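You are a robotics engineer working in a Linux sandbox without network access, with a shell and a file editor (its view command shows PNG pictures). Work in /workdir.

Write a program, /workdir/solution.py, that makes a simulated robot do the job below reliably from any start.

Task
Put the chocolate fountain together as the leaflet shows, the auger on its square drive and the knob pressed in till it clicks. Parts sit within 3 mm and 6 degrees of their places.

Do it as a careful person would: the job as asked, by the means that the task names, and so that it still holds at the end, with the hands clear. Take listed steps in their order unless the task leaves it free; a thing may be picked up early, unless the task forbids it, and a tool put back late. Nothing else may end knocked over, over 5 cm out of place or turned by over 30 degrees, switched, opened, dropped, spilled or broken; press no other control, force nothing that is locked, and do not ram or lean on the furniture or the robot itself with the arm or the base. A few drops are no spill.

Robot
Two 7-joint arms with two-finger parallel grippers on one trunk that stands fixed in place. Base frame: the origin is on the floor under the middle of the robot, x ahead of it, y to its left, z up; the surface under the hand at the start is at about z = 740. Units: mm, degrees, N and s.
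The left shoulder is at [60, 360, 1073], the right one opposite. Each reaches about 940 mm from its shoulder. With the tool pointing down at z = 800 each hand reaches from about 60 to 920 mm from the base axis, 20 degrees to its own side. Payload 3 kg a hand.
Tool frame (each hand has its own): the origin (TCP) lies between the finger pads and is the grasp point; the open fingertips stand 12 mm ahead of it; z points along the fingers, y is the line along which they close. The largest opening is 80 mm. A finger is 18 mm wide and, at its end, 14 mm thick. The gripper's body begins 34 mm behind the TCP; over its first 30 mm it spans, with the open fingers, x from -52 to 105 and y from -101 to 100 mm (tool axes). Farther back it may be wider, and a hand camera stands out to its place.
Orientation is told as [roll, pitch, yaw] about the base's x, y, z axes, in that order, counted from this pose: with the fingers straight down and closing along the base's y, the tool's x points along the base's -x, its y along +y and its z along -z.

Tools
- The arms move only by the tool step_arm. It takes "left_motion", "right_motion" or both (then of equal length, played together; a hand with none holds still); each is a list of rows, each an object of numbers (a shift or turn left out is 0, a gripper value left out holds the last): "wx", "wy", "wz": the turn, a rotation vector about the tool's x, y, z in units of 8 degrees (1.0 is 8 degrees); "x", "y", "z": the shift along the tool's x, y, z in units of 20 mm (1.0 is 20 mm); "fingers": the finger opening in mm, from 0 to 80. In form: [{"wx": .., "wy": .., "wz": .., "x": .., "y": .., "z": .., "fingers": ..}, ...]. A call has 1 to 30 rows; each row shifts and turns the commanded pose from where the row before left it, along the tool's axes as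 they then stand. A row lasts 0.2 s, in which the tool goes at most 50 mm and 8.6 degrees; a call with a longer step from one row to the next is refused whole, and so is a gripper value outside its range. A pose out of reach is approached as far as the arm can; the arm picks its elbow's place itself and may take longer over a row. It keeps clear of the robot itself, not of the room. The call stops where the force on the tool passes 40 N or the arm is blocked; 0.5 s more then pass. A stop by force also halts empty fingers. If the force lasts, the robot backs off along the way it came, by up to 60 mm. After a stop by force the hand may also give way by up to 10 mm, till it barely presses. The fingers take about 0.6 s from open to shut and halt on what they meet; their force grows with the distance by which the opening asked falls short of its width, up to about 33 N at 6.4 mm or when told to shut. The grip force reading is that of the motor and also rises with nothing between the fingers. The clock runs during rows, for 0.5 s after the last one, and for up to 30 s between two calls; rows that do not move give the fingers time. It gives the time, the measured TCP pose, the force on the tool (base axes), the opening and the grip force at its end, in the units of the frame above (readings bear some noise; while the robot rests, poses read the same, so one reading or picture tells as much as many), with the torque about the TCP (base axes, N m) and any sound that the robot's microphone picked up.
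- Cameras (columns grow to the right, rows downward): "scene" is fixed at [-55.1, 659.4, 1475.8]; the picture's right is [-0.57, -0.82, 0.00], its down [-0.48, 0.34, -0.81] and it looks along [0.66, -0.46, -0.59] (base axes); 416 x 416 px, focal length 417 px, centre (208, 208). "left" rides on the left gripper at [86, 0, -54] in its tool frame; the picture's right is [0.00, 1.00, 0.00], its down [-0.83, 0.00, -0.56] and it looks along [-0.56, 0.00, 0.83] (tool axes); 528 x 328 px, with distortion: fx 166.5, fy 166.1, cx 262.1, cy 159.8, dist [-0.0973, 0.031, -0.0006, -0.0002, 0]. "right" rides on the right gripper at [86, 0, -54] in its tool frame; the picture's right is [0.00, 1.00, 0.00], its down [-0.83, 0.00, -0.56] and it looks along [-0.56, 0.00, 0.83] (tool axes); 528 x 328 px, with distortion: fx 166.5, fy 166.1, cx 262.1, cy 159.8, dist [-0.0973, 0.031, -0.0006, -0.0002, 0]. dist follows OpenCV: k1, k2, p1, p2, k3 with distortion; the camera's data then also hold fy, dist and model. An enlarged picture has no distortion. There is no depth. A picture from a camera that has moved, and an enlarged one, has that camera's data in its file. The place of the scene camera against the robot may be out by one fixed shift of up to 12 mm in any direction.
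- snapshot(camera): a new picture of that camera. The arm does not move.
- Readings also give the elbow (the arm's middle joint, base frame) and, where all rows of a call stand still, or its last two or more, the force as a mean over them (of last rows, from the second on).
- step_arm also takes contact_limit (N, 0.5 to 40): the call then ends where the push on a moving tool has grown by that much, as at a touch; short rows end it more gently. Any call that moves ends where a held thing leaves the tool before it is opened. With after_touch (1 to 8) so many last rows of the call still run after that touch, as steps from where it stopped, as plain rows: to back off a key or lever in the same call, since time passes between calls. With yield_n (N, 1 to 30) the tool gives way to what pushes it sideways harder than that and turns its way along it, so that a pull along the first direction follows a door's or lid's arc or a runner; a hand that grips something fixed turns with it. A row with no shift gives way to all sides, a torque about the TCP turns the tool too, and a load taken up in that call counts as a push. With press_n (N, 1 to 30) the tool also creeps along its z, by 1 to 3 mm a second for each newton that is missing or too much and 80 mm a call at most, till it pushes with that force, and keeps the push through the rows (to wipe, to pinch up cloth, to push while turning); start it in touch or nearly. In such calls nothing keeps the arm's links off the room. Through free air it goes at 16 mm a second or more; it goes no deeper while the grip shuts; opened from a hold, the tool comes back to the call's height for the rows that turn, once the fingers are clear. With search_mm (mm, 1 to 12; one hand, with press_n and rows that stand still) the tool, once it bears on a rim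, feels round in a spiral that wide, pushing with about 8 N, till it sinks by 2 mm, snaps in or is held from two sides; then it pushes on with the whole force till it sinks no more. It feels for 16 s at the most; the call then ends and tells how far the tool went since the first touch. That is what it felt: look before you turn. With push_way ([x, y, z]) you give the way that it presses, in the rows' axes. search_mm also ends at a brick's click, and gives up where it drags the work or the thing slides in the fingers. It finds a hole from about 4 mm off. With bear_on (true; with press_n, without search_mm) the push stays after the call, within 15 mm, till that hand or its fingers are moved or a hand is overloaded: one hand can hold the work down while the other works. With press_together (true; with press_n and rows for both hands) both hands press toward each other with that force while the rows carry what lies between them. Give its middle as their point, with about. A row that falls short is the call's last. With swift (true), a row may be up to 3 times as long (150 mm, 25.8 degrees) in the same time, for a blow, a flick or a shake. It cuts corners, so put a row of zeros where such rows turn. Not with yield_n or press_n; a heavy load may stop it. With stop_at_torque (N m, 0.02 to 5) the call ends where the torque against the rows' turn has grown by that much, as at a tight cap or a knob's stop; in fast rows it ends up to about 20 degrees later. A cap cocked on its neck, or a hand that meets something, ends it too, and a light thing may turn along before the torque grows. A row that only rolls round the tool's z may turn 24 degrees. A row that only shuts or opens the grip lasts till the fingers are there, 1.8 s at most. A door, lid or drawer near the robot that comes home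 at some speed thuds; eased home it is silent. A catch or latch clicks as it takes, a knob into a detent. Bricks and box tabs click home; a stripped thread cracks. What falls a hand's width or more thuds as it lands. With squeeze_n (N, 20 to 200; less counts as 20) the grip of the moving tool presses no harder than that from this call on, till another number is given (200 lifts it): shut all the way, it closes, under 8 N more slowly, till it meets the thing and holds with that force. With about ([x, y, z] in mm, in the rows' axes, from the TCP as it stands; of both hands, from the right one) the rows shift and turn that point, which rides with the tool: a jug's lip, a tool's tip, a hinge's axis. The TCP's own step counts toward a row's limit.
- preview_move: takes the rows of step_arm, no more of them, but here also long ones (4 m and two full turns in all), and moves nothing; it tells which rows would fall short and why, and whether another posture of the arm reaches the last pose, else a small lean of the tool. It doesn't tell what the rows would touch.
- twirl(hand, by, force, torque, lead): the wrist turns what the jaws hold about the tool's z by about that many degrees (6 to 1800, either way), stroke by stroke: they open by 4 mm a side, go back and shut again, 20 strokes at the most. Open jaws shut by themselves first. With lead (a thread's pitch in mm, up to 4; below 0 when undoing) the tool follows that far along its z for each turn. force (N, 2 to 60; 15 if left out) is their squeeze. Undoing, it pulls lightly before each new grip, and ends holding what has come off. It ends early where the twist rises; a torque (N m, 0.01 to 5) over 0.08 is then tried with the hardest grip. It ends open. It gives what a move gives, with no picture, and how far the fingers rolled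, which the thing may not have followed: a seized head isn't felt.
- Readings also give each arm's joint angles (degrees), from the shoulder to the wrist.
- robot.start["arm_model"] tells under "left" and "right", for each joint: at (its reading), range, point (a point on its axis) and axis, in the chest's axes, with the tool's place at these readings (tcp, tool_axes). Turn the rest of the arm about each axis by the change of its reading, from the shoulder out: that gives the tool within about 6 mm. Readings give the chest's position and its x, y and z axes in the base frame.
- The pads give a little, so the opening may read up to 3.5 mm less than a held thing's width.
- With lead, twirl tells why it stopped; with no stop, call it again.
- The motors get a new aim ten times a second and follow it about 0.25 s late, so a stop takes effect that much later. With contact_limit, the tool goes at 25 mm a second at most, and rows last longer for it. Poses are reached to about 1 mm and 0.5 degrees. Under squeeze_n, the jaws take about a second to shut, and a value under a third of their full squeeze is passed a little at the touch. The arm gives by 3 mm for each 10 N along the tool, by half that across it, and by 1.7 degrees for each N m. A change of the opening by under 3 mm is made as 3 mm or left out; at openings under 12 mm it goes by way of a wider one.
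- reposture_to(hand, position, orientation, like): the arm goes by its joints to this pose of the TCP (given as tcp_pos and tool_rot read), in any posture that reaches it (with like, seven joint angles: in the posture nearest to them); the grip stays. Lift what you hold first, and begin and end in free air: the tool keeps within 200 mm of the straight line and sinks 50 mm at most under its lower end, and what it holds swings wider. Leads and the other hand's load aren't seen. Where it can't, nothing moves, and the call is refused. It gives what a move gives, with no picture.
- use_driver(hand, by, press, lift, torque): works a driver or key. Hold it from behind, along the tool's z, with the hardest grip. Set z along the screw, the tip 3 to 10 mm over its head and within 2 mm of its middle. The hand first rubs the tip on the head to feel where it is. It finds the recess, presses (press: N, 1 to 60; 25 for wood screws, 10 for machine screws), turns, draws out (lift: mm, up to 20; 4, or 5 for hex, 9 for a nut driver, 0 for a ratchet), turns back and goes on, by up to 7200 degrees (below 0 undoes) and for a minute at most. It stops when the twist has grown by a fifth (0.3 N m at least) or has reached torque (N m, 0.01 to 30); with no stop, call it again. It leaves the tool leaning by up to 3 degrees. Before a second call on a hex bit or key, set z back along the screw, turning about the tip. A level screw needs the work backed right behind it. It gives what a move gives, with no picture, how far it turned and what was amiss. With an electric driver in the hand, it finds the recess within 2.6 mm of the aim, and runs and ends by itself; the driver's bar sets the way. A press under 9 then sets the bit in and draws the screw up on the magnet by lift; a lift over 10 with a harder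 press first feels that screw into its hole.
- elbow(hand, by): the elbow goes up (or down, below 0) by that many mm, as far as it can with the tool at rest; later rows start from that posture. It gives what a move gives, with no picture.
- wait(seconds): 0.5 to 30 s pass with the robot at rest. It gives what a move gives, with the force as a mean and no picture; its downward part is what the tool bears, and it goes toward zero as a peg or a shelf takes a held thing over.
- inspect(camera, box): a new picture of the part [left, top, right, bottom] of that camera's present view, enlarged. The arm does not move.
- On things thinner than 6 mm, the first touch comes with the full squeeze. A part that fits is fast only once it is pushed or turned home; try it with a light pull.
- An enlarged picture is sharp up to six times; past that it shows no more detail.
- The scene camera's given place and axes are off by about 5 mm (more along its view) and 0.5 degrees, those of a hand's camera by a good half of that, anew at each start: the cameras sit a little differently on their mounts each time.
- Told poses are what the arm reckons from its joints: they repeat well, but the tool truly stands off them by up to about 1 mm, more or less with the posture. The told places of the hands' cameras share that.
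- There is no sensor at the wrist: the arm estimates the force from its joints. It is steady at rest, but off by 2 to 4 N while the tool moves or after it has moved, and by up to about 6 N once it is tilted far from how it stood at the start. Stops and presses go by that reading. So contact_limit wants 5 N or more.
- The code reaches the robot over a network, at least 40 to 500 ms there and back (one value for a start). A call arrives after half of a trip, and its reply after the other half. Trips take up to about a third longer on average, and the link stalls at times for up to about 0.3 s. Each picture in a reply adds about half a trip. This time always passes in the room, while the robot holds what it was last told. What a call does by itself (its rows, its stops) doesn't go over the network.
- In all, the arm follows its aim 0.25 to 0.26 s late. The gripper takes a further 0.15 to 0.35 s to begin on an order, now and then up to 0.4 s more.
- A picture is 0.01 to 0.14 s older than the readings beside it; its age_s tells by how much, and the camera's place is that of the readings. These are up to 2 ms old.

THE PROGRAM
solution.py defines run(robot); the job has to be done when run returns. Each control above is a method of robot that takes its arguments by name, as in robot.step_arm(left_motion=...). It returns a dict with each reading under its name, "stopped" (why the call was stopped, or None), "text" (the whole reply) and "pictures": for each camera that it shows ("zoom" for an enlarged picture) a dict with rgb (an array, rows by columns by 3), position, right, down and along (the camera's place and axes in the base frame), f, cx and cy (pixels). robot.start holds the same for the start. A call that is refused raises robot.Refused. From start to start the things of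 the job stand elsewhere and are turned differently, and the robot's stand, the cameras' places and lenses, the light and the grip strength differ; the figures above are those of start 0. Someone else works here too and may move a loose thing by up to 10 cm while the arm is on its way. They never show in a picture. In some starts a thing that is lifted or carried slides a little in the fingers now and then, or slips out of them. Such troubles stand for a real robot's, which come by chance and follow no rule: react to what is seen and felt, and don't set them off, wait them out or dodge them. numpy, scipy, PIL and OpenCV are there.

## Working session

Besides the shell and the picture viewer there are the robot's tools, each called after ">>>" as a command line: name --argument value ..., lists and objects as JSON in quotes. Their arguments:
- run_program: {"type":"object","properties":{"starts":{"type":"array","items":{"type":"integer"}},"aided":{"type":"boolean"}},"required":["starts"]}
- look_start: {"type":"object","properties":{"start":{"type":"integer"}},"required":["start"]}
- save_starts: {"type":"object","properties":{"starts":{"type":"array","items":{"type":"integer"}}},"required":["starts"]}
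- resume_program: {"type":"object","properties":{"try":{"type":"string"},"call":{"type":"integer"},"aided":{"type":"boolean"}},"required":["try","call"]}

Start 0 reads:
clock: 0.0
left_tcp_pos: [481.3, 261.9, 1045.4]
left_tool_rot: [0.0, 0.0, 0.1]
left_ft_force: [0.0, 0.0, 0.0]
left_ft_torque: [0.0, 0.0, 0.0]
left_grip_width: 79.9
left_grip_force: 0.1
left_joint angles: [5.4, -18.2, 7.4, 142.1, 2.8, 56.1, 11.0]
left_elbow: [38.1, 351.0, 1399.1]
right_tcp_pos: [608.0, -146.9, 1024.7]
right_tool_rot: [0.0, 0.0, 0.0]
right_ft_force: [0.0, 0.0, 0.0]
right_ft_torque: [0.0, 0.0, 0.0]
right_grip_width: 79.9
right_grip_force: 0.1
right_joint angles: [17.1, 9.4, 4.3, 113.6, -0.8, 57.0, 21.8]
right_elbow: [185.0, -315.2, 1371.0]
chest position: [-0.1, 0.0, 1072.9]
chest axes: [[1.0, 0.0, 0.0], [0.0, 1.0, 0.0], [0.0, 0.0, 1.0]]
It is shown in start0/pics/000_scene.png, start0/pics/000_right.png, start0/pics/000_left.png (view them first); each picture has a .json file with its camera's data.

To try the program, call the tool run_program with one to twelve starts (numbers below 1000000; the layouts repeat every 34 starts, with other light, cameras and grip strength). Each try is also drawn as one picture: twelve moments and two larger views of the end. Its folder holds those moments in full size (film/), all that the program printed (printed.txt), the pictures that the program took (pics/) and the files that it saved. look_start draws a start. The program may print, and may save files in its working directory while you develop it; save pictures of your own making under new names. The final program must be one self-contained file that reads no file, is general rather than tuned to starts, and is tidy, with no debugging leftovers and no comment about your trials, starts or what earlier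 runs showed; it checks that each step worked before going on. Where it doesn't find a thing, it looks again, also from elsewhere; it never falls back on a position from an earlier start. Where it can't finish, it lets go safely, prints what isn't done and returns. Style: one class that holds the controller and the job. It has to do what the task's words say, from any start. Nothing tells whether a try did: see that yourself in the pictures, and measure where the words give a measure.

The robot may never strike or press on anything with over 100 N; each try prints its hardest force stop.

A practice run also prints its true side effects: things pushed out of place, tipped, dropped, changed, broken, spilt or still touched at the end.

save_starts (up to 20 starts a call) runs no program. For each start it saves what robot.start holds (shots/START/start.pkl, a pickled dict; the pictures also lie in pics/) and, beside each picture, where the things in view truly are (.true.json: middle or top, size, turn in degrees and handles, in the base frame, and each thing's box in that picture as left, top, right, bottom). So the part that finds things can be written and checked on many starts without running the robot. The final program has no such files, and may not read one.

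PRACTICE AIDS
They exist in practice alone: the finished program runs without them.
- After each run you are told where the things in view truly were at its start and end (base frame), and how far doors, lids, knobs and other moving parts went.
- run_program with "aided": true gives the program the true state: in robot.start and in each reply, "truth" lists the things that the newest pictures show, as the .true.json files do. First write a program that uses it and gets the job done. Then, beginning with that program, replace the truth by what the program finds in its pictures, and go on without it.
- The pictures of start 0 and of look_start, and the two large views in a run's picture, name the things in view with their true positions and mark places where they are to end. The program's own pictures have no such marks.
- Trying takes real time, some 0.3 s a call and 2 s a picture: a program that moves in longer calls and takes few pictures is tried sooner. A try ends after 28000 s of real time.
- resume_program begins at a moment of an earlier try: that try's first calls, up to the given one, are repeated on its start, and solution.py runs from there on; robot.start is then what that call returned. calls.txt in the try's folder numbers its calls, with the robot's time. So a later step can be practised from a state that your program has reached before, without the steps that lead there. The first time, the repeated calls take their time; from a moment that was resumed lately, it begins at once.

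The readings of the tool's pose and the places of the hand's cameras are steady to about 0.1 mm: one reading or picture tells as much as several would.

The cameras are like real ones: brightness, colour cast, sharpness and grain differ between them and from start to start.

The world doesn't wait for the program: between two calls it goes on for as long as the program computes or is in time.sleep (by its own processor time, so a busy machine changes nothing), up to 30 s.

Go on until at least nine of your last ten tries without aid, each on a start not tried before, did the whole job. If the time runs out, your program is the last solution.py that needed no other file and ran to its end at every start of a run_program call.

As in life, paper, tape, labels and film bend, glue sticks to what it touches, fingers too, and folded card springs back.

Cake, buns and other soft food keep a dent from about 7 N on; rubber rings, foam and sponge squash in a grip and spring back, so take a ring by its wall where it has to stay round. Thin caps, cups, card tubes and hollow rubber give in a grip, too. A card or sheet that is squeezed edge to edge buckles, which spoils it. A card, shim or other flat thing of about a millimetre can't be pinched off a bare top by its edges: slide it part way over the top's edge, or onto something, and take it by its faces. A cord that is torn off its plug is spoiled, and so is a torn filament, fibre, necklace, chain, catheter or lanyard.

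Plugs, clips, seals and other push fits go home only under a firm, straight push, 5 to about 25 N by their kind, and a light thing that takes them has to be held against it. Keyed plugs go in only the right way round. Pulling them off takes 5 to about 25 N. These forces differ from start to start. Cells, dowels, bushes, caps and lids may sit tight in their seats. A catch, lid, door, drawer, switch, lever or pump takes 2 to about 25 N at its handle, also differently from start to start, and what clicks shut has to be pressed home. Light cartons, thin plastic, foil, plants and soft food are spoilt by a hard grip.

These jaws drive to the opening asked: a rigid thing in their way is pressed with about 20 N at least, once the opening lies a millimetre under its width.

```bash
cd /workdir; ls -laR . | head -50; cat start0/pics/*.json
```

```text
.:
total 16
drwxr-xr-x  4 agent agent 4096 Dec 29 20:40 .
drwxr-xr-x 22 root  root  4096 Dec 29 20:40 ..
drwxr-xr-x  2 agent agent 4096 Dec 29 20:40 pics
drwxr-xr-x  3 agent agent 4096 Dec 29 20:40 start0

./pics:
total 8
drwxr-xr-x 2 agent agent 4096 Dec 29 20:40 .
drwxr-xr-x 4 agent agent 4096 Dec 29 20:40 ..

./start0:
total 12
drwxr-xr-x 3 agent agent 4096 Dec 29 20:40 .
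drwxr-xr-x 4 agent agent 4096 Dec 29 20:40 ..
drwxr-xr-x 2 agent agent 4096 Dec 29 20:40 pics

./start0/pics:
total 724
drwxr-xr-x 2 agent agent   4096 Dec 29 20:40 .
drwxr-xr-x 3 agent agent   4096 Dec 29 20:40 ..
-rw-r--r-- 1 agent agent    272 Jan  1  1970 000_left.json
-rw-r--r-- 1 agent agent 225334 Jan  1  1970 000_left.png
-rw-r--r-- 1 agent agent    275 Jan  1  1970 000_right.json
-rw-r--r-- 1 agent agent 225912 Jan  1  1970 000_right.png
-rw-r--r-- 1 agent agent    196 Jan  1  1970 000_scene.json
-rw-r--r-- 1 agent agent 259070 Jan  1  1970 000_scene.png
{"position": [395.6, 261.7, 1098.9], "right": [-0.0017, 1.0, -0.0009], "down": [0.827, 0.0019, 0.5622], "along": [0.5622, 0.0002, -0.8271], "f": 166.5, "cx": 262.1, "cy": 159.8, "fy": 166.1, "dist": [-0.0973, 0.031, -0.0006, -0.0002, 0], "model": "radial", "age_s": 0.039}{"position": [521.1, -147.1, 1079.3], "right": [0.0013, 1.0, -0.0006], "down": [0.8267, -0.0007, 0.5627], "along": [0.5627, -0.0013, -0.8267], "f": 166.5, "cx": 262.1, "cy": 159.8, "fy": 166.1, "dist": [-0.0973, 0.031, -0.0006, -0.0002, 0], "model": "radial", "age_s": 0.029}{"position": [-55.1, 659.4, 1475.8], "right": [-0.5722, -0.8201, 0.0], "down": [-0.4838, 0.3375, -0.8075], "along": [0.6622, -0.462, -0.5899], "f": 416.6, "cx": 208.0, "cy": 208.0, "age_s": 0.056}
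```

View /workdir/start0/pics/000_scene.png

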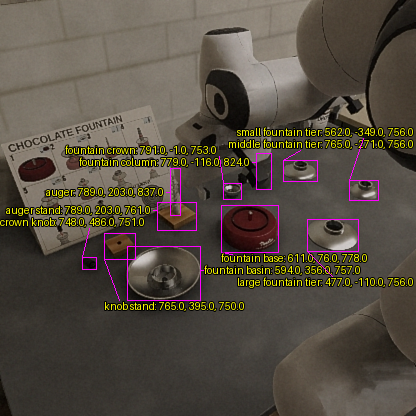

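View /workdir/start0/pics/000_right.png

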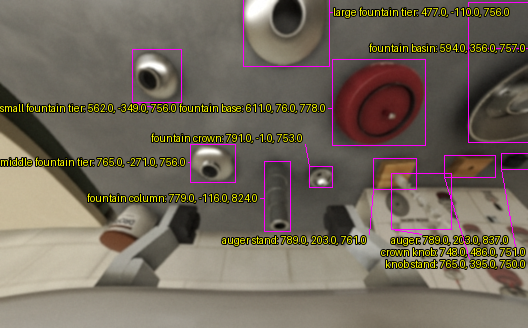

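View /workdir/start0/pics/000_left.png

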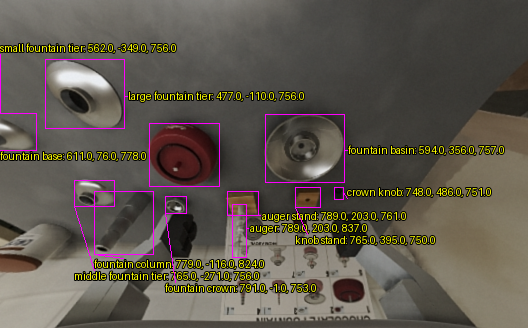

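>>> save_starts --starts '[0,1,2,3,4,5,6,7,8,9,10,11,12,13,14,15,16,17,18,19]'

```text
shots/0: start.pkl, pics/000_scene.true.json, pics/000_right.true.json, pics/000_left.true.json
shots/1: start.pkl, pics/000_scene.true.json, pics/000_right.true.json, pics/000_left.true.json
shots/2: start.pkl, pics/000_scene.true.json, pics/000_right.true.json, pics/000_left.true.json
shots/3: start.pkl, pics/000_scene.true.json, pics/000_right.true.json, pics/000_left.true.json
shots/4: start.pkl, pics/000_scene.true.json, pics/000_right.true.json, pics/000_left.true.json
shots/5: start.pkl, pics/000_scene.true.json, pics/000_right.true.json, pics/000_left.true.json
shots/6: start.pkl, pics/000_scene.true.json, pics/000_right.true.json, pics/000_left.true.json
shots/7: start.pkl, pics/000_scene.true.json, pics/000_right.true.json, pics/000_left.true.json
shots/8: start.pkl, pics/000_scene.true.json, pics/000_right.true.json, pics/000_left.true.json
shots/9: start.pkl, pics/000_scene.true.json, pics/000_right.true.json, pics/000_left.true.json
shots/10: start.pkl, pics/000_scene.true.json, pics/000_right.true.json, pics/000_left.true.json
shots/11: start.pkl, pics/000_scene.true.json, pics/000_right.true.json, pics/000_left.true.json
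shots/12: start.pkl, pics/000_scene.true.json, pics/000_right.true.json, pics/000_left.true.json
shots/13: start.pkl, pics/000_scene.true.json, pics/000_right.true.json, pics/000_left.true.json
shots/14: start.pkl, pics/000_scene.true.json, pics/000_right.true.json, pics/000_left.true.json
shots/15: start.pkl, pics/000_scene.true.json, pics/000_right.true.json, pics/000_left.true.json
shots/16: start.pkl, pics/000_scene.true.json, pics/000_right.true.json, pics/000_left.true.json
shots/17: start.pkl, pics/000_scene.true.json, pics/000_right.true.json, pics/000_left.true.json
shots/18: start.pkl, pics/000_scene.true.json, pics/000_right.true.json, pics/000_left.true.json
shots/19: start.pkl, pics/000_scene.true.json, pics/000_right.true.json, pics/000_left.true.json
```

>>> look_start --start 1

```text
clock: 0.0
left_tcp_pos: [589.2, 145.6, 1044.0]
left_tool_rot: [0.0, 0.0, 0.0]
left_ft_force: [0.0, 0.0, 0.0]
left_ft_torque: [0.0, 0.0, 0.0]
left_grip_width: 80.1
left_grip_force: 0.1
left_joint angles: [17.8, 5.4, 4.4, 115.9, -0.5, 58.7, 22.4]
left_elbow: [164.1, 319.9, 1380.0]
right_tcp_pos: [581.0, -284.0, 1000.2]
right_tool_rot: [0.0, 0.0, 0.0]
right_ft_force: [0.0, 0.0, 0.0]
right_ft_torque: [0.0, 0.0, 0.0]
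right_grip_width: 80.1
right_grip_force: 0.1
right_joint angles: [4.5, 1.3, 3.8, 128.1, -0.1, 50.6, 8.4]
right_elbow: [148.1, -348.0, 1387.1]
chest position: [-0.0, -0.1, 1073.1]
chest axes: [[1.0, -0.0002, 0.0], [0.0002, 1.0, 0.0], [0.0, 0.0, 1.0]]
pictures: runs/002_start1/pics/000_scene.png, runs/002_start1/pics/000_right.png, runs/002_start1/pics/000_left.png
```

>>> save_starts --starts '[20,21,22,23]'

```text
shots/20: start.pkl, pics/000_scene.true.json, pics/000_right.true.json, pics/000_left.true.json
shots/21: start.pkl, pics/000_scene.true.json, pics/000_right.true.json, pics/000_left.true.json
shots/22: start.pkl, pics/000_scene.true.json, pics/000_right.true.json, pics/000_left.true.json
shots/23: start.pkl, pics/000_scene.true.json, pics/000_right.true.json, pics/000_left.true.json
```

```bash
cd /workdir; ls shots/0 shots/0/pics; python3 -c "
import json,pickle
for c in ['scene','left','right']:
    print(c); 
    d=json.load(open(f'shots/0/pics/000_{c}.true.json'))
    if isinstance(d,list):
        for x in d: print(x)
    else: print(d)
s=pickle.load(open('shots/0/start.pkl','rb'))
for k,v in s.items():
    if k=='pictures':
        for c,p in v.items(): print(c,{a:(b if a!='rgb' else b.shape) for a,b in p.items()})
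    else: print(k,repr(v))
"; nproc; free -g; python3 -c "import cv2,scipy,numpy;print(cv2.__version__,scipy.__version__,numpy.__version__)"; pip list 2>/dev/null
```

```text
shots/0:
pics
start.pkl

shots/0/pics:
000_left.json
000_left.png
000_left.true.json
000_right.json
000_right.png
000_right.true.json
000_scene.json
000_scene.png
000_scene.true.json
scene
{'time_s': 0.0, 'things': [{'name': 'fountain base', 'centre': [611.0, 76.0, 778.0], 'size': [156.0, 156.0, 77.0], 'yaw': -92.0, 'tilt': 0, 'foot_top_z': [740.0, 817.0], 'box': [221, 205, 278, 252]}, {'name': 'fountain basin', 'centre': [594.0, 356.0, 757.0], 'size': [176.0, 176.0, 34.0], 'yaw': 166.0, 'tilt': 0, 'foot_top_z': [740.0, 774.0], 'box': [127, 246, 200, 300]}, {'name': 'auger', 'centre': [789.0, 203.0, 837.0], 'size': [20.0, 20.0, 150.0], 'yaw': -83.0, 'tilt': 0, 'foot_top_z': [762.0, 912.0], 'box': [170, 168, 180, 215]}, {'name': 'fountain column', 'centre': [779.0, -116.0, 824.0], 'size': [51.0, 51.0, 168.0], 'yaw': -67.0, 'tilt': 0, 'foot_top_z': [740.0, 908.0], 'box': [256, 153, 271, 189]}, {'name': 'large fountain tier', 'centre': [477.0, -110.0, 756.0], 'size': [136.0, 136.0, 32.0], 'yaw': 92.0, 'tilt': 0, 'foot_top_z': [740.0, 772.0], 'box': [307, 219, 358, 251]}, {'name': 'middle fountain tier', 'centre': [765.0, -271.0, 756.0], 'size': [112.0, 112.0, 32.0], 'yaw': -149.0, 'tilt': 0, 'foot_top_z': [740.0, 772.0], 'box': [283, 160, 317, 181]}, {'name': 'small fountain tier', 'centre': [562.0, -349.0, 756.0], 'size': [88.0, 88.0, 32.0], 'yaw': 20.0, 'tilt': 0, 'foot_top_z': [740.0, 772.0], 'box': [349, 180, 378, 200]}, {'name': 'fountain crown', 'centre': [791.0, -1.0, 753.0], 'size': [56.0, 56.0, 27.0], 'yaw': 52.0, 'tilt': 0, 'foot_top_z': [740.0, 767.0], 'box': [223, 183, 241, 199]}, {'name':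 'crown knob', 'centre': [748.0, 486.0, 751.0], 'size': [22.0, 22.0, 39.0], 'yaw': -163.0, 'tilt': 90, 'foot_top_z': [740.0, 762.0], 'box': [82, 257, 96, 269]}, {'name': 'auger stand', 'centre': [789.0, 203.0, 761.0], 'size': [80.0, 80.0, 42.0], 'yaw': -83.0, 'tilt': 0, 'foot_top_z': [740.0, 782.0], 'box': [157, 202, 196, 230]}, {'name': 'knob stand', 'centre': [765.0, 395.0, 750.0], 'size': [60.0, 60.0, 20.0], 'yaw': -90.0, 'tilt': 0, 'foot_top_z': [740.0, 760.0], 'box': [104, 233, 135, 259]}]}
left
{'time_s': 0.0, 'things': [{'name': 'fountain base', 'centre': [611.0, 76.0, 778.0], 'size': [156.0, 156.0, 77.0], 'yaw': -92.0, 'tilt': 0, 'foot_top_z': [740.0, 817.0], 'box': [149, 123, 219, 186]}, {'name': 'fountain basin', 'centre': [594.0, 356.0, 757.0], 'size': [176.0, 176.0, 34.0], 'yaw': 166.0, 'tilt': 0, 'foot_top_z': [740.0, 774.0], 'box': [265, 114, 344, 182]}, {'name': 'auger', 'centre': [789.0, 203.0, 837.0], 'size': [20.0, 20.0, 150.0], 'yaw': -83.0, 'tilt': 0, 'foot_top_z': [762.0, 912.0], 'box': [232, 204, 246, 257]}, {'name': 'fountain column', 'centre': [779.0, -116.0, 824.0], 'size': [51.0, 51.0, 168.0], 'yaw': -67.0, 'tilt': 0, 'foot_top_z': [740.0, 908.0], 'box': [94, 191, 153, 254]}, {'name': 'large fountain tier', 'centre': [477.0, -110.0, 756.0], 'size': [136.0, 136.0, 32.0], 'yaw': 92.0, 'tilt': 0, 'foot_top_z': [740.0, 772.0], 'box': [45, 59, 124, 128]}, {'name': 'middle fountain tier', 'centre': [765.0, -271.0, 756.0], 'size': [112.0, 112.0, 32.0], 'yaw': -149.0, 'tilt': 0, 'foot_top_z': [740.0, 772.0], 'box': [74, 180, 114, 206]}, {'name': 'small fountain tier', 'centre': [562.0, -349.0, 756.0], 'size': [88.0, 88.0, 32.0], 'yaw': 20.0, 'tilt': 0, 'foot_top_z': [740.0, 772.0], 'box': [-47, 113, 36, 150]}, {'name': 'fountain crown', 'centre': [791.0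, -1.0, 753.0], 'size': [56.0, 56.0, 27.0], 'yaw': 52.0, 'tilt': 0, 'foot_top_z': [740.0, 767.0], 'box': [165, 196, 186, 213]}, {'name': 'crown knob', 'centre': [748.0, 486.0, 751.0], 'size': [22.0, 22.0, 39.0], 'yaw': -163.0, 'tilt': 90, 'foot_top_z': [740.0, 762.0], 'box': [334, 187, 343, 199]}, {'name': 'auger stand', 'centre': [789.0, 203.0, 761.0], 'size': [80.0, 80.0, 42.0], 'yaw': -83.0, 'tilt': 0, 'foot_top_z': [740.0, 782.0], 'box': [227, 191, 258, 215]}, {'name': 'knob stand', 'centre': [765.0, 395.0, 750.0], 'size': [60.0, 60.0, 20.0], 'yaw': -90.0, 'tilt': 0, 'foot_top_z': [740.0, 760.0], 'box': [295, 187, 320, 207]}]}
right
{'time_s': 0.0, 'things': [{'name': 'fountain base', 'centre': [611.0, 76.0, 778.0], 'size': [156.0, 156.0, 77.0], 'yaw': -92.0, 'tilt': 0, 'foot_top_z': [740.0, 817.0], 'box': [332, 59, 425, 145]}, {'name': 'fountain basin', 'centre': [594.0, 356.0, 757.0], 'size': [176.0, 176.0, 34.0], 'yaw': 166.0, 'tilt': 0, 'foot_top_z': [740.0, 774.0], 'box': [468, 2, 689, 142]}, {'name': 'auger', 'centre': [789.0, 203.0, 837.0], 'size': [20.0, 20.0, 150.0], 'yaw': -83.0, 'tilt': 0, 'foot_top_z': [762.0, 912.0], 'box': [391, 173, 451, 229]}, {'name': 'fountain column', 'centre': [779.0, -116.0, 824.0], 'size': [51.0, 51.0, 168.0], 'yaw': -67.0, 'tilt': 0, 'foot_top_z': [740.0, 908.0], 'box': [264, 161, 290, 231]}, {'name': 'large fountain tier', 'centre': [477.0, -110.0, 756.0], 'size': [136.0, 136.0, 32.0], 'yaw': 92.0, 'tilt': 0, 'foot_top_z': [740.0, 772.0], 'box': [243, -37, 329, 66]}, {'name': 'middle fountain tier', 'centre': [765.0, -271.0, 756.0], 'size': [112.0, 112.0, 32.0], 'yaw': -149.0, 'tilt': 0, 'foot_top_z': [740.0, 772.0], 'box': [190, 144, 235, 182]}, {'name': 'small fountain tier', 'centre': [562.0, -349.0, 756.0], 'size': [88.0,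 88.0, 32.0], 'yaw': 20.0, 'tilt': 0, 'foot_top_z': [740.0, 772.0], 'box': [132, 49, 181, 102]}, {'name': 'fountain crown', 'centre': [791.0, -1.0, 753.0], 'size': [56.0, 56.0, 27.0], 'yaw': 52.0, 'tilt': 0, 'foot_top_z': [740.0, 767.0], 'box': [309, 166, 332, 187]}, {'name': 'crown knob', 'centre': [748.0, 486.0, 751.0], 'size': [22.0, 22.0, 39.0], 'yaw': -163.0, 'tilt': 90, 'foot_top_z': [740.0, 762.0], 'box': [501, 153, 530, 169]}, {'name': 'auger stand', 'centre': [789.0, 203.0, 761.0], 'size': [80.0, 80.0, 42.0], 'yaw': -83.0, 'tilt': 0, 'foot_top_z': [740.0, 782.0], 'box': [373, 158, 416, 189]}, {'name': 'knob stand', 'centre': [765.0, 395.0, 750.0], 'size': [60.0, 60.0, 20.0], 'yaw': -90.0, 'tilt': 0, 'foot_top_z': [740.0, 760.0], 'box': [444, 155, 495, 177]}]}
stopped None
text 'clock: 0.0\nleft_tcp_pos: [481.3, 261.9, 1045.4]\nleft_tool_rot: [0.0, 0.0, 0.1]\nleft_ft_force: [0.0, 0.0, 0.0]\nleft_ft_torque: [0.0, 0.0, 0.0]\nleft_grip_width: 79.9\nleft_grip_force: 0.1\nleft_joint angles: [5.4, -18.2, 7.4, 142.1, 2.8, 56.1, 11.0]\nleft_elbow: [38.1, 351.0, 1399.1]\nright_tcp_pos: [608.0, -146.9, 1024.7]\nright_tool_rot: [0.0, 0.0, 0.0]\nright_ft_force: [0.0, 0.0, 0.0]\nright_ft_torque: [0.0, 0.0, 0.0]\nright_grip_width: 79.9\nright_grip_force: 0.1\nright_joint angles: [17.1, 9.4, 4.3, 113.6, -0.8, 57.0, 21.8]\nright_elbow: [185.0, -315.2, 1371.0]\nchest position: [-0.1, 0.0, 1072.9]\nchest axes: [[1.0, 0.0, 0.0], [0.0, 1.0, 0.0], [0.0, 0.0, 1.0]]'
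clock 0.0
left_tcp_pos [481.3, 261.9, 1045.4]
left_tool_rot [0.0, 0.0, 0.1]
left_ft_force [0.0, 0.0, 0.0]
left_ft_torque [0.0, 0.0, 0.0]
left_grip_width 79.9
left_grip_force 0.1
left_joint angles [5.4, -18.2, 7.4, 142.1, 2.8, 56.1, 11.0]
left_elbow [38.1, 351.0, 1399.1]
right_tcp_pos [608.0, -146.9, 1024.7]
right_tool_rot [0.0, 0.0, 0.0]
right_ft_force [0.0, 0.0, 0.0]
right_ft_torque [0.0, 0.0, 0.0]
right_grip_width 79.9
right_grip_force 0.1
right_joint angles [17.1, 9.4, 4.3, 113.6, -0.8, 57.0, 21.8]
right_elbow [185.0, -315.2, 1371.0]
chest position [-0.1, 0.0, 1072.9]
chest axes [[1.0, 0.0, 0.0], [0.0, 1.0, 0.0], [0.0, 0.0, 1.0]]
scene {'position': array([ -55.1,  659.4, 1475.8]), 'right': array([-0.5722, -0.8201,  0.    ]), 'down': array([-0.4838,  0.3375, -0.8075]), 'along': array([ 0.6622, -0.462 , -0.5899]), 'f': 416.6, 'cx': 208.0, 'cy': 208.0, 'age_s': 0.056, 'rgb': (416, 416, 3)}
right {'position': array([ 521.1, -147.1, 1079.3]), 'right': array([ 1.3e-03,  1.0e+00, -6.0e-04]), 'down': array([ 8.267e-01, -7.000e-04,  5.627e-01]), 'along': array([ 0.5627, -0.0013, -0.8267]), 'f': 166.5, 'cx': 262.1, 'cy': 159.8, 'fy': 166.1, 'dist': array([-0.0973,  0.031 , -0.0006, -0.0002,  0.    ]), 'model': 'radial', 'age_s': 0.029, 'rgb': (328, 528, 3)}
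left {'position': array([ 395.6,  261.7, 1098.9]), 'right': array([-1.7e-03,  1.0e+00, -9.0e-04]), 'down': array([0.827 , 0.0019, 0.5622]), 'along': array([ 5.622e-01,  2.000e-04, -8.271e-01]), 'f': 166.5, 'cx': 262.1, 'cy': 159.8, 'fy': 166.1, 'dist': array([-0.0973,  0.031 , -0.0006, -0.0002,  0.    ]), 'model': 'radial', 'age_s': 0.039, 'rgb': (328, 528, 3)}
arm_model {'left': {'at': [5.38, -18.24, 7.43, 142.09, 2.83, 56.08, 11.01], 'range': [[-164.0, 164.0], [-99.0, 99.0], [-164.0, 164.0], [6.0, 174.0], [-164.0, 164.0], [-33.0, 179.0], [-209.0, 119.0]], 'point': [[60.0, 360.0, 0.0], [60.0, 360.0, 0.0], [-38.5, 369.3, 300.1], [37.9, 351.4, 325.7], [395.1, 278.6, 179.6], [395.1, 278.6, 179.6], [481.4, 262.0, 72.5]], 'axis': [[0.0, 0.0, -1.0], [0.0938, 0.9956, 0.0], [0.3116, -0.0294, -0.9498], [0.2153, 0.9757, 0.0405], [-0.8145, 0.1566, 0.5586], [0.1885, 0.9821, -0.0004], [0.0008, 0.0003, 1.0]], 'slides': [False, False, False, False, False, False, False], 'tcp': [481.4, 261.9, -27.5], 'tool_axes': [[-1.0, -0.0026, 0.0008], [-0.0026, 1.0, -0.0003], [-0.0008, -0.0003, -1.0]]}, 'right': {'at': [17.08, 9.39, 4.35, 113.6, -0.84, 57.02, 21.84], 'range': [[-164.0, 164.0], [-99.0, 99.0], [-164.0, 164.0], [6.0, 174.0], [-164.0, 164.0], [-33.0, 179.0], [-209.0, 119.0]], 'point': [[60.0, -360.0, 0.0], [60.0, -360.0, 0.0], [109.3, -344.9, 311.8], [185.1, -315.0, 298.3], [526.3, -179.7, 158.6], [526.3, -179.7, 158.6], [608.0, -147.0, 51.6]], 'axis': [[0.0, 0.0, 1.0], [-0.2936, 0.9559, 0.0], [0.156, 0.0479, 0.9866], [-0.3643, 0.9312, 0.0124], [0.7789, 0.312, -0.5441], [-0.3718, 0.9283, 0.0], [0.0002, 0.0001, -1.0]], 'slides': [False, False, False, False, False, False, False], 'tcp': [608.0, -147.0, -48.4], 'tool_axes': [[-1.0, 0.0003, -0.0002], [0.0003, 1.0, 0.0001], [0.0002, 0.0001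, -1.0]]}}
2
               total        used        free      shared  buff/cache   available
Mem:               3           0           3           0           0           3
Swap:              0           0           0
4.12.0 1.16.1 2.3.5
```

>>> save_starts --starts '[24]'

```text
shots/24: start.pkl, pics/000_scene.true.json, pics/000_right.true.json, pics/000_left.true.json
```

```bash
cd /workdir; cat > show.py <<'E'
import json,pickle,sys,glob
import numpy as np,cv2
for i in range(25):
    T={}
    for c in ['scene','left','right']:
        for x in json.load(open(f'shots/{i}/pics/000_{c}.true.json'))['things']: T[x['name']]=x
    s=pickle.load(open(f'shots/{i}/start.pkl','rb'))
    print(i, s['left_tcp_pos'],s['right_tcp_pos'],s['chest position'],s['pictures']['scene']['position'])
    for k,x in T.items(): print('    ',k,x['centre'],x['size'],x['yaw'],x['tilt'],x['foot_top_z'])
E
python3 show.py | head -120
python3 - <<'E'
import cv2,numpy as np
ims=[cv2.imread(f'/workdir/shots/{i}/pics/000_scene.png') for i in range(24)]
for k in range(2):
    cv2.imwrite(f'/workdir/pics/scenes{k}.png',np.vstack([np.hstack(ims[k*12+r*4:k*12+r*4+4]) for r in range(3)]))
E
```

```text
0 [481.3, 261.9, 1045.4] [608.0, -146.9, 1024.7] [-0.1, 0.0, 1072.9] [ -55.1  659.4 1475.8]
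     fountain base [611.0, 76.0, 778.0] [156.0, 156.0, 77.0] -92.0 0 [740.0, 817.0]
     fountain basin [594.0, 356.0, 757.0] [176.0, 176.0, 34.0] 166.0 0 [740.0, 774.0]
     auger [789.0, 203.0, 837.0] [20.0, 20.0, 150.0] -83.0 0 [762.0, 912.0]
     fountain column [779.0, -116.0, 824.0] [51.0, 51.0, 168.0] -67.0 0 [740.0, 908.0]
     large fountain tier [477.0, -110.0, 756.0] [136.0, 136.0, 32.0] 92.0 0 [740.0, 772.0]
     middle fountain tier [765.0, -271.0, 756.0] [112.0, 112.0, 32.0] -149.0 0 [740.0, 772.0]
     small fountain tier [562.0, -349.0, 756.0] [88.0, 88.0, 32.0] 20.0 0 [740.0, 772.0]
     fountain crown [791.0, -1.0, 753.0] [56.0, 56.0, 27.0] 52.0 0 [740.0, 767.0]
     crown knob [748.0, 486.0, 751.0] [22.0, 22.0, 39.0] -163.0 90 [740.0, 762.0]
     auger stand [789.0, 203.0, 761.0] [80.0, 80.0, 42.0] -83.0 0 [740.0, 782.0]
     knob stand [765.0, 395.0, 750.0] [60.0, 60.0, 20.0] -90.0 0 [740.0, 760.0]
1 [589.2, 145.6, 1044.0] [581.0, -284.0, 1000.2] [-0.0, -0.1, 1073.1] [ 219.7 1132.9 1296.7]
     fountain base [651.0, -120.0, 778.0] [156.0, 156.0, 77.0] -92.0 0 [740.0, 817.0]
     fountain basin [467.0, 127.0, 757.0] [176.0, 176.0, 34.0] -21.0 0 [740.0, 774.0]
     auger [750.0, 35.0, 837.0] [20.0, 20.0, 150.0] -77.0 0 [762.0, 912.0]
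     fountain column [803.0, -180.0, 824.0] [51.0, 51.0, 168.0] -80.0 0 [740.0, 908.0]
     large fountain tier [455.0, -237.0, 756.0] [136.0, 136.0, 32.0] 63.0 0 [740.0, 772.0]
     middle fountain tier [925.0, -291.0, 756.0] [112.0, 112.0, 32.0] -123.0 0 [740.0, 772.0]
     small fountain tier [682.0, -442.0, 756.0] [88.0, 88.0, 32.0] 105.0 0 [740.0, 772.0]
     fountain crown [655.0, 163.0, 753.0] [56.0, 56.0, 27.0] -15.0 0 [740.0, 767.0]
     crown knob [782.0, 340.0, 751.0] [22.0, 22.0, 39.0] -126.0 90 [740.0, 762.0]
     auger stand [750.0, 35.0, 761.0] [80.0, 80.0, 42.0] -77.0 0 [740.0, 782.0]
     knob stand [727.0, 299.0, 750.0] [60.0, 60.0, 20.0] -103.0 0 [740.0, 760.0]
     leaflet [949.0, 183.0, 873.0] [420.0, 193.0, 265.0] -89.0 0 [740.0, 1005.0]
2 [476.5, 229.5, 1007.1] [526.4, -184.1, 1099.4] [-0.1, 0.1, 1073.1] [  63.2 1108.2 2132.5]
     fountain base [534.0, 6.0, 778.0] [156.0, 156.0, 77.0] 90.0 0 [740.0, 817.0]
     fountain basin [602.0, 213.0, 757.0] [176.0, 176.0, 34.0] -80.0 0 [740.0, 774.0]
     auger [761.0, 181.0, 837.0] [20.0, 20.0, 150.0] -93.0 0 [762.0, 912.0]
     fountain column [872.0, -72.0, 824.0] [51.0, 51.0, 168.0] -10.0 0 [740.0, 908.0]
     large fountain tier [615.0, -175.0, 756.0] [136.0, 136.0, 32.0] -95.0 0 [740.0, 772.0]
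     middle fountain tier [843.0, -218.0, 756.0] [112.0, 112.0, 32.0] 122.0 0 [740.0, 772.0]
     small fountain tier [682.0, -333.0, 756.0] [88.0, 88.0, 32.0] -154.0 0 [740.0, 772.0]
     fountain crown [677.0, 370.0, 753.0] [56.0, 56.0, 27.0] 86.0 0 [740.0, 767.0]
     crown knob [785.0, 268.0, 751.0] [22.0, 22.0, 39.0] -74.0 90 [740.0, 762.0]
     auger stand [761.0, 181.0, 761.0] [80.0, 80.0, 42.0] -93.0 0 [740.0, 782.0]
     knob stand [765.0, 345.0, 750.0] [60.0, 60.0, 20.0] -90.0 0 [740.0, 760.0]
3 [637.9, 180.9, 1106.9] [566.8, -345.4, 1018.8] [0.1, 0.0, 1073.0] [ 355.8  665.9 1527.9]
     fountain base [672.0, -72.0, 778.0] [156.0, 156.0, 77.0] -86.0 0 [740.0, 817.0]
     fountain basin [542.0, 156.0, 757.0] [176.0, 176.0, 34.0] 169.0 0 [740.0, 774.0]
     auger [785.0, 87.0, 837.0] [20.0, 20.0, 150.0] -74.0 0 [762.0, 912.0]
     fountain column [825.0, -138.0, 824.0] [51.0, 51.0, 168.0] -170.0 0 [740.0, 908.0]
     large fountain tier [546.0, -252.0, 756.0] [136.0, 136.0, 32.0] 170.0 0 [740.0, 772.0]
     middle fountain tier [815.0, -293.0, 756.0] [112.0, 112.0, 32.0] -27.0 0 [740.0, 772.0]
     small fountain tier [599.0, -422.0, 756.0] [88.0, 88.0, 32.0] 131.0 0 [740.0, 772.0]
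     fountain crown [761.0, 186.0, 753.0] [56.0, 56.0, 27.0] -80.0 0 [740.0, 767.0]
     crown knob [690.0, 106.0, 751.0] [22.0, 22.0, 39.0] 0.0 90 [740.0, 762.0]
     knob stand [765.0, 295.0, 750.0] [60.0, 60.0, 20.0] -90.0 0 [740.0, 760.0]
     auger stand [785.0, 87.0, 761.0] [80.0, 80.0, 42.0] -74.0 0 [740.0, 782.0]
     leaflet [951.0, 234.0, 873.0] [420.0, 193.0, 265.0] -90.0 0 [740.0, 1005.0]
4 [609.1, 234.3, 1011.1] [561.2, -225.5, 1100.6] [-0.1, 0.0, 1073.0] [ 178.3  619.1 1427.7]
     fountain base [549.0, 24.0, 778.0] [156.0, 156.0, 77.0] -95.0 0 [740.0, 817.0]
     fountain basin [579.0, 285.0, 757.0] [176.0, 176.0, 34.0] 74.0 0 [740.0, 774.0]
     auger [763.0, 132.0, 837.0] [20.0, 20.0, 150.0] -67.0 0 [762.0, 912.0]
     fountain column [833.0, -310.0, 824.0] [51.0, 51.0, 168.0] 161.0 0 [740.0, 908.0]
     large fountain tier [677.0, -177.0, 756.0] [136.0, 136.0, 32.0] -146.0 0 [740.0, 772.0]
     middle fountain tier [886.0, -177.0, 756.0] [112.0, 112.0, 32.0] 32.0 0 [740.0, 772.0]
     small fountain tier [718.0, -462.0, 756.0] [88.0, 88.0, 32.0] 105.0 0 [740.0, 772.0]
     fountain crown [782.0, -35.0, 753.0] [56.0, 56.0, 27.0] -92.0 0 [740.0, 767.0]
     crown knob [770.0, 393.0, 751.0] [22.0, 22.0, 39.0] -102.0 90 [740.0, 762.0]
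     knob stand [765.0, 295.0, 750.0] [60.0, 60.0, 20.0] -90.0 0 [740.0, 760.0]
     auger stand [763.0, 132.0, 761.0] [80.0, 80.0, 42.0] -67.0 0 [740.0, 782.0]
     leaflet [954.0, 220.0, 873.0] [420.0, 193.0, 265.0] -90.0 0 [740.0, 1005.0]
5 [500.6, 154.2, 1034.8] [538.2, -180.9, 1019.6] [-0.0, -0.0, 1073.0] [  39.4  631.4 1396.9]
     fountain base [557.0, -4.0, 778.0] [156.0, 156.0, 77.0] 95.0 0 [740.0, 817.0]
     fountain basin [498.0, 243.0, 757.0] [176.0, 176.0, 34.0] -177.0 0 [740.0, 774.0]
     auger [701.0, 182.0, 837.0] [20.0, 20.0, 150.0] -90.0 0 [762.0, 912.0]
     fountain column [724.0, 18.0, 824.0] [51.0, 51.0, 168.0] -159.0 0 [740.0, 908.0]
     large fountain tier [599.0, -216.0, 756.0] [136.0, 136.0, 32.0] -127.0 0 [740.0, 772.0]
     middle fountain tier [796.0, -231.0, 756.0] [112.0, 112.0, 32.0] 162.0 0 [740.0, 772.0]
     small fountain tier [695.0, -436.0, 756.0] [88.0, 88.0, 32.0] -79.0 0 [740.0, 772.0]
     fountain crown [830.0, -74.0, 753.0] [56.0, 56.0, 27.0] -123.0 0 [740.0, 767.0]
     crown knob [773.0, 423.0, 751.0] [22.0, 22.0, 39.0] 105.0 90 [740.0, 762.0]
     auger stand [701.0, 182.0, 761.0] [80.0, 80.0, 42.0] -90.0 0 [740.0, 782.0]
     knob stand [765.0, 345.0, 750.0] [60.0, 60.0, 20.0] -90.0 0 [740.0, 760.0]
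6 [598.6, 219.0, 1024.8] [507.9, -298.2, 1057.2] [-0.0, 0.1, 1072.9] [ 384.9 -263.9 1851.7]
     fountain base [694.0, -59.0, 778.0] [156.0, 156.0, 77.0] -89.0 0 [740.0, 817.0]
     fountain basin [584.0, 173.0, 757.0] [176.0, 176.0, 34.0] 103.0 0 [740.0, 774.0]
     auger [844.0, 14.0, 837.0] [20.0, 20.0, 150.0] -100.0 0 [762.0, 912.0]
     fountain column [727.0, -213.0, 824.0] [51.0, 51.0, 168.0] 3.0 0 [740.0, 908.0]
     large fountain tier [504.0, -129.0, 756.0] [136.0, 136.0, 32.0] 103.0 0 [740.0, 772.0]
     middle fountain tier [873.0, -338.0, 756.0] [112.0, 112.0, 32.0] 21.0 0 [740.0, 772.0]
     small fountain tier [605.0, -375.0, 756.0] [88.0, 88.0, 32.0] -131.0 0 [740.0, 772.0]
     fountain crown [828.0, 204.0, 753.0] [56.0, 56.0, 27.0] 43.0 0 [740.0, 767.0]
     crown knob [818.0, 342.0, 751.0] [22.0, 22.0, 39.0] -170.0 90 [740.0, 762.0]
     knob stand [815.0, 295.0, 750.0] [60.0, 60.0, 20.0] -90.0 0 [740.0, 760.0]
     auger stand [844.0, 14.0, 761.0] [80.0, 80.0, 42.0] -100.0 0 [740.0, 782.0]
     leaflet [1004.0, 220.0, 873.0] [420.0, 193.0, 265.0] -90.0 0 [740.0, 1005.0]
7 [591.8, 337.7, 1093.6] [512.6, -181.8, 1077.9] [-0.1, 0.0, 1073.1] [ 349.5  -29.5 1813.4]
     fountain base [646.0, 41.0, 778.0] [156.0, 156.0, 77.0] 5.0 0 [740.0, 817.0]
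     fountain basin [530.0, 282.0, 757.0] [176.0, 176.0, 34.0] 65.0 0 [740.0, 774.0]
     auger [796.0, 169.0, 837.0] [20.0, 20.0, 150.0] -98.0 0 [762.0, 912.0]
     fountain column [761.0, -112.0, 824.0] [51.0, 51.0, 168.0] -103.0 0 [740.0, 908.0]
     large fountain tier [543.0, -157.0, 756.0] [136.0, 136.0, 32.0] -91.0 0 [740.0, 772.0]
     middle fountain tier [804.0, -230.0, 756.0] [112.0, 112.0, 32.0] -12.0 0 [740.0, 772.0]
     small fountain tier [872.0, -30.0, 756.0] [88.0, 88.0, 32.0] 68.0 0 [740.0, 772.0]
     fountain crown [804.0, 309.0, 753.0] [56.0, 56.0, 27.0] -103.0 0 [740.0, 767.0]
     crown knob [724.0, 227.0, 751.0] [22.0, 22.0, 39.0] 2.0 90 [740.0, 762.0]
     knob stand [765.0, 395.0, 750.0] [60.0, 60.0, 20.0] -90.0 0 [740.0, 760.0]
     auger stand [796.0, 169.0, 761.0] [80.0, 80.0, 42.0] -98.0 0 [740.0, 782.0]
     leaflet [954.0, 320.0, 873.0] [420.0, 193.0, 265.0] -90.0 0 [740.0, 1005.0]
8 [512.4, 175.3, 1009.8] [462.1, -267.0, 1093.8] [-0.0, -0.0, 1072.9] [ -43.4 -578.9 1924.4]
     fountain base [559.0, 0.0, 778.0] [156.0, 156.0, 77.0] 150.0 0 [740.0, 817.0]
     fountain basin [575.0, 217.0, 757.0] [176.0, 176.0, 34.0] -178.0 0 [740.0, 774.0]
     auger [788.0, 130.0, 837.0] [20.0, 20.0, 150.0] -94.0 0 [762.0, 912.0]
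     fountain column [744.0, 25.0, 824.0] [51.0, 51.0, 168.0] 52.0 0 [740.0, 908.0]
     large fountain tier [582.0, -208.0, 756.0] [136.0, 136.0, 32.0] -18.0 0 [740.0, 772.0]
     middle fountain tier [806.0, -292.0, 756.0] [112.0, 112.0, 32.0] 135.0 0 [740.0, 772.0]
     small fountain tier [530.0, -366.0, 756.0] [88.0, 88.0, 32.0] 101.0 0 [740.0, 772.0]
     fountain crown [716.0, 230.0, 753.0] [56.0, 56.0, 27.0] 0.0 0 [740.0, 767.0]
     crown knob [661.0, 344.0, 751.0] [22.0, 22.0, 39.0] -96.0 90 [740.0, 762.0]
     auger stand [788.0, 130.0, 761.0] [80.0, 80.0, 42.0] -94.0 0 [740.0, 782.0]
     knob stand [765.0, 345.0, 750.0] [60.0, 60.0, 20.0] -90.0 0 [740.0, 760.0]
9 [494.4, 214.0, 1058.9] [666.7, -189.5, 1107.7] [0.2, 0.2, 1073.1] [  77.8  755.3 1493.7]
     fountain base [503.0, 128.0, 778.0] [156.0, 156.0, 77.0] 149.0 0 [740.0, 817.0]
     fountain basin [611.0, 380.0, 757.0] [176.0, 176.0, 34.0] 96.0 0 [740.0, 774.0]
     auger [721.0, 195.0, 837.0] [20.0, 20.0, 150.0] -93.0 0 [762.0, 912.0]
     fountain column [615.0, -211.0, 824.0] [51.0, 51.0, 168.0] -91.0 0 [740.0, 908.0]
     large fountain tier [484.0, -94.0, 756.0] [136.0, 136.0, 32.0] -5.0 0 [740.0, 772.0]
     middle fountain tier [778.0, -34.0, 756.0] [112.0, 112.0, 32.0] 5.0 0 [740.0, 772.0]Traceback (most recent call last):
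  File "/workdir/show.py", line 9, in <module>
    for k,x in T.items(): print('    ',k,x['centre'],x['size'],x['yaw'],x['tilt'],x['foot_top_z'])
                          ~~~~~^^^^^^^^^^^^^^^^^^^^^^^^^^^^^^^^^^^^^^^^^^^^^^^^^^^^^^^^^^^^^^^^^^^
BrokenPipeError: [Errno 32] Broken pipe
```

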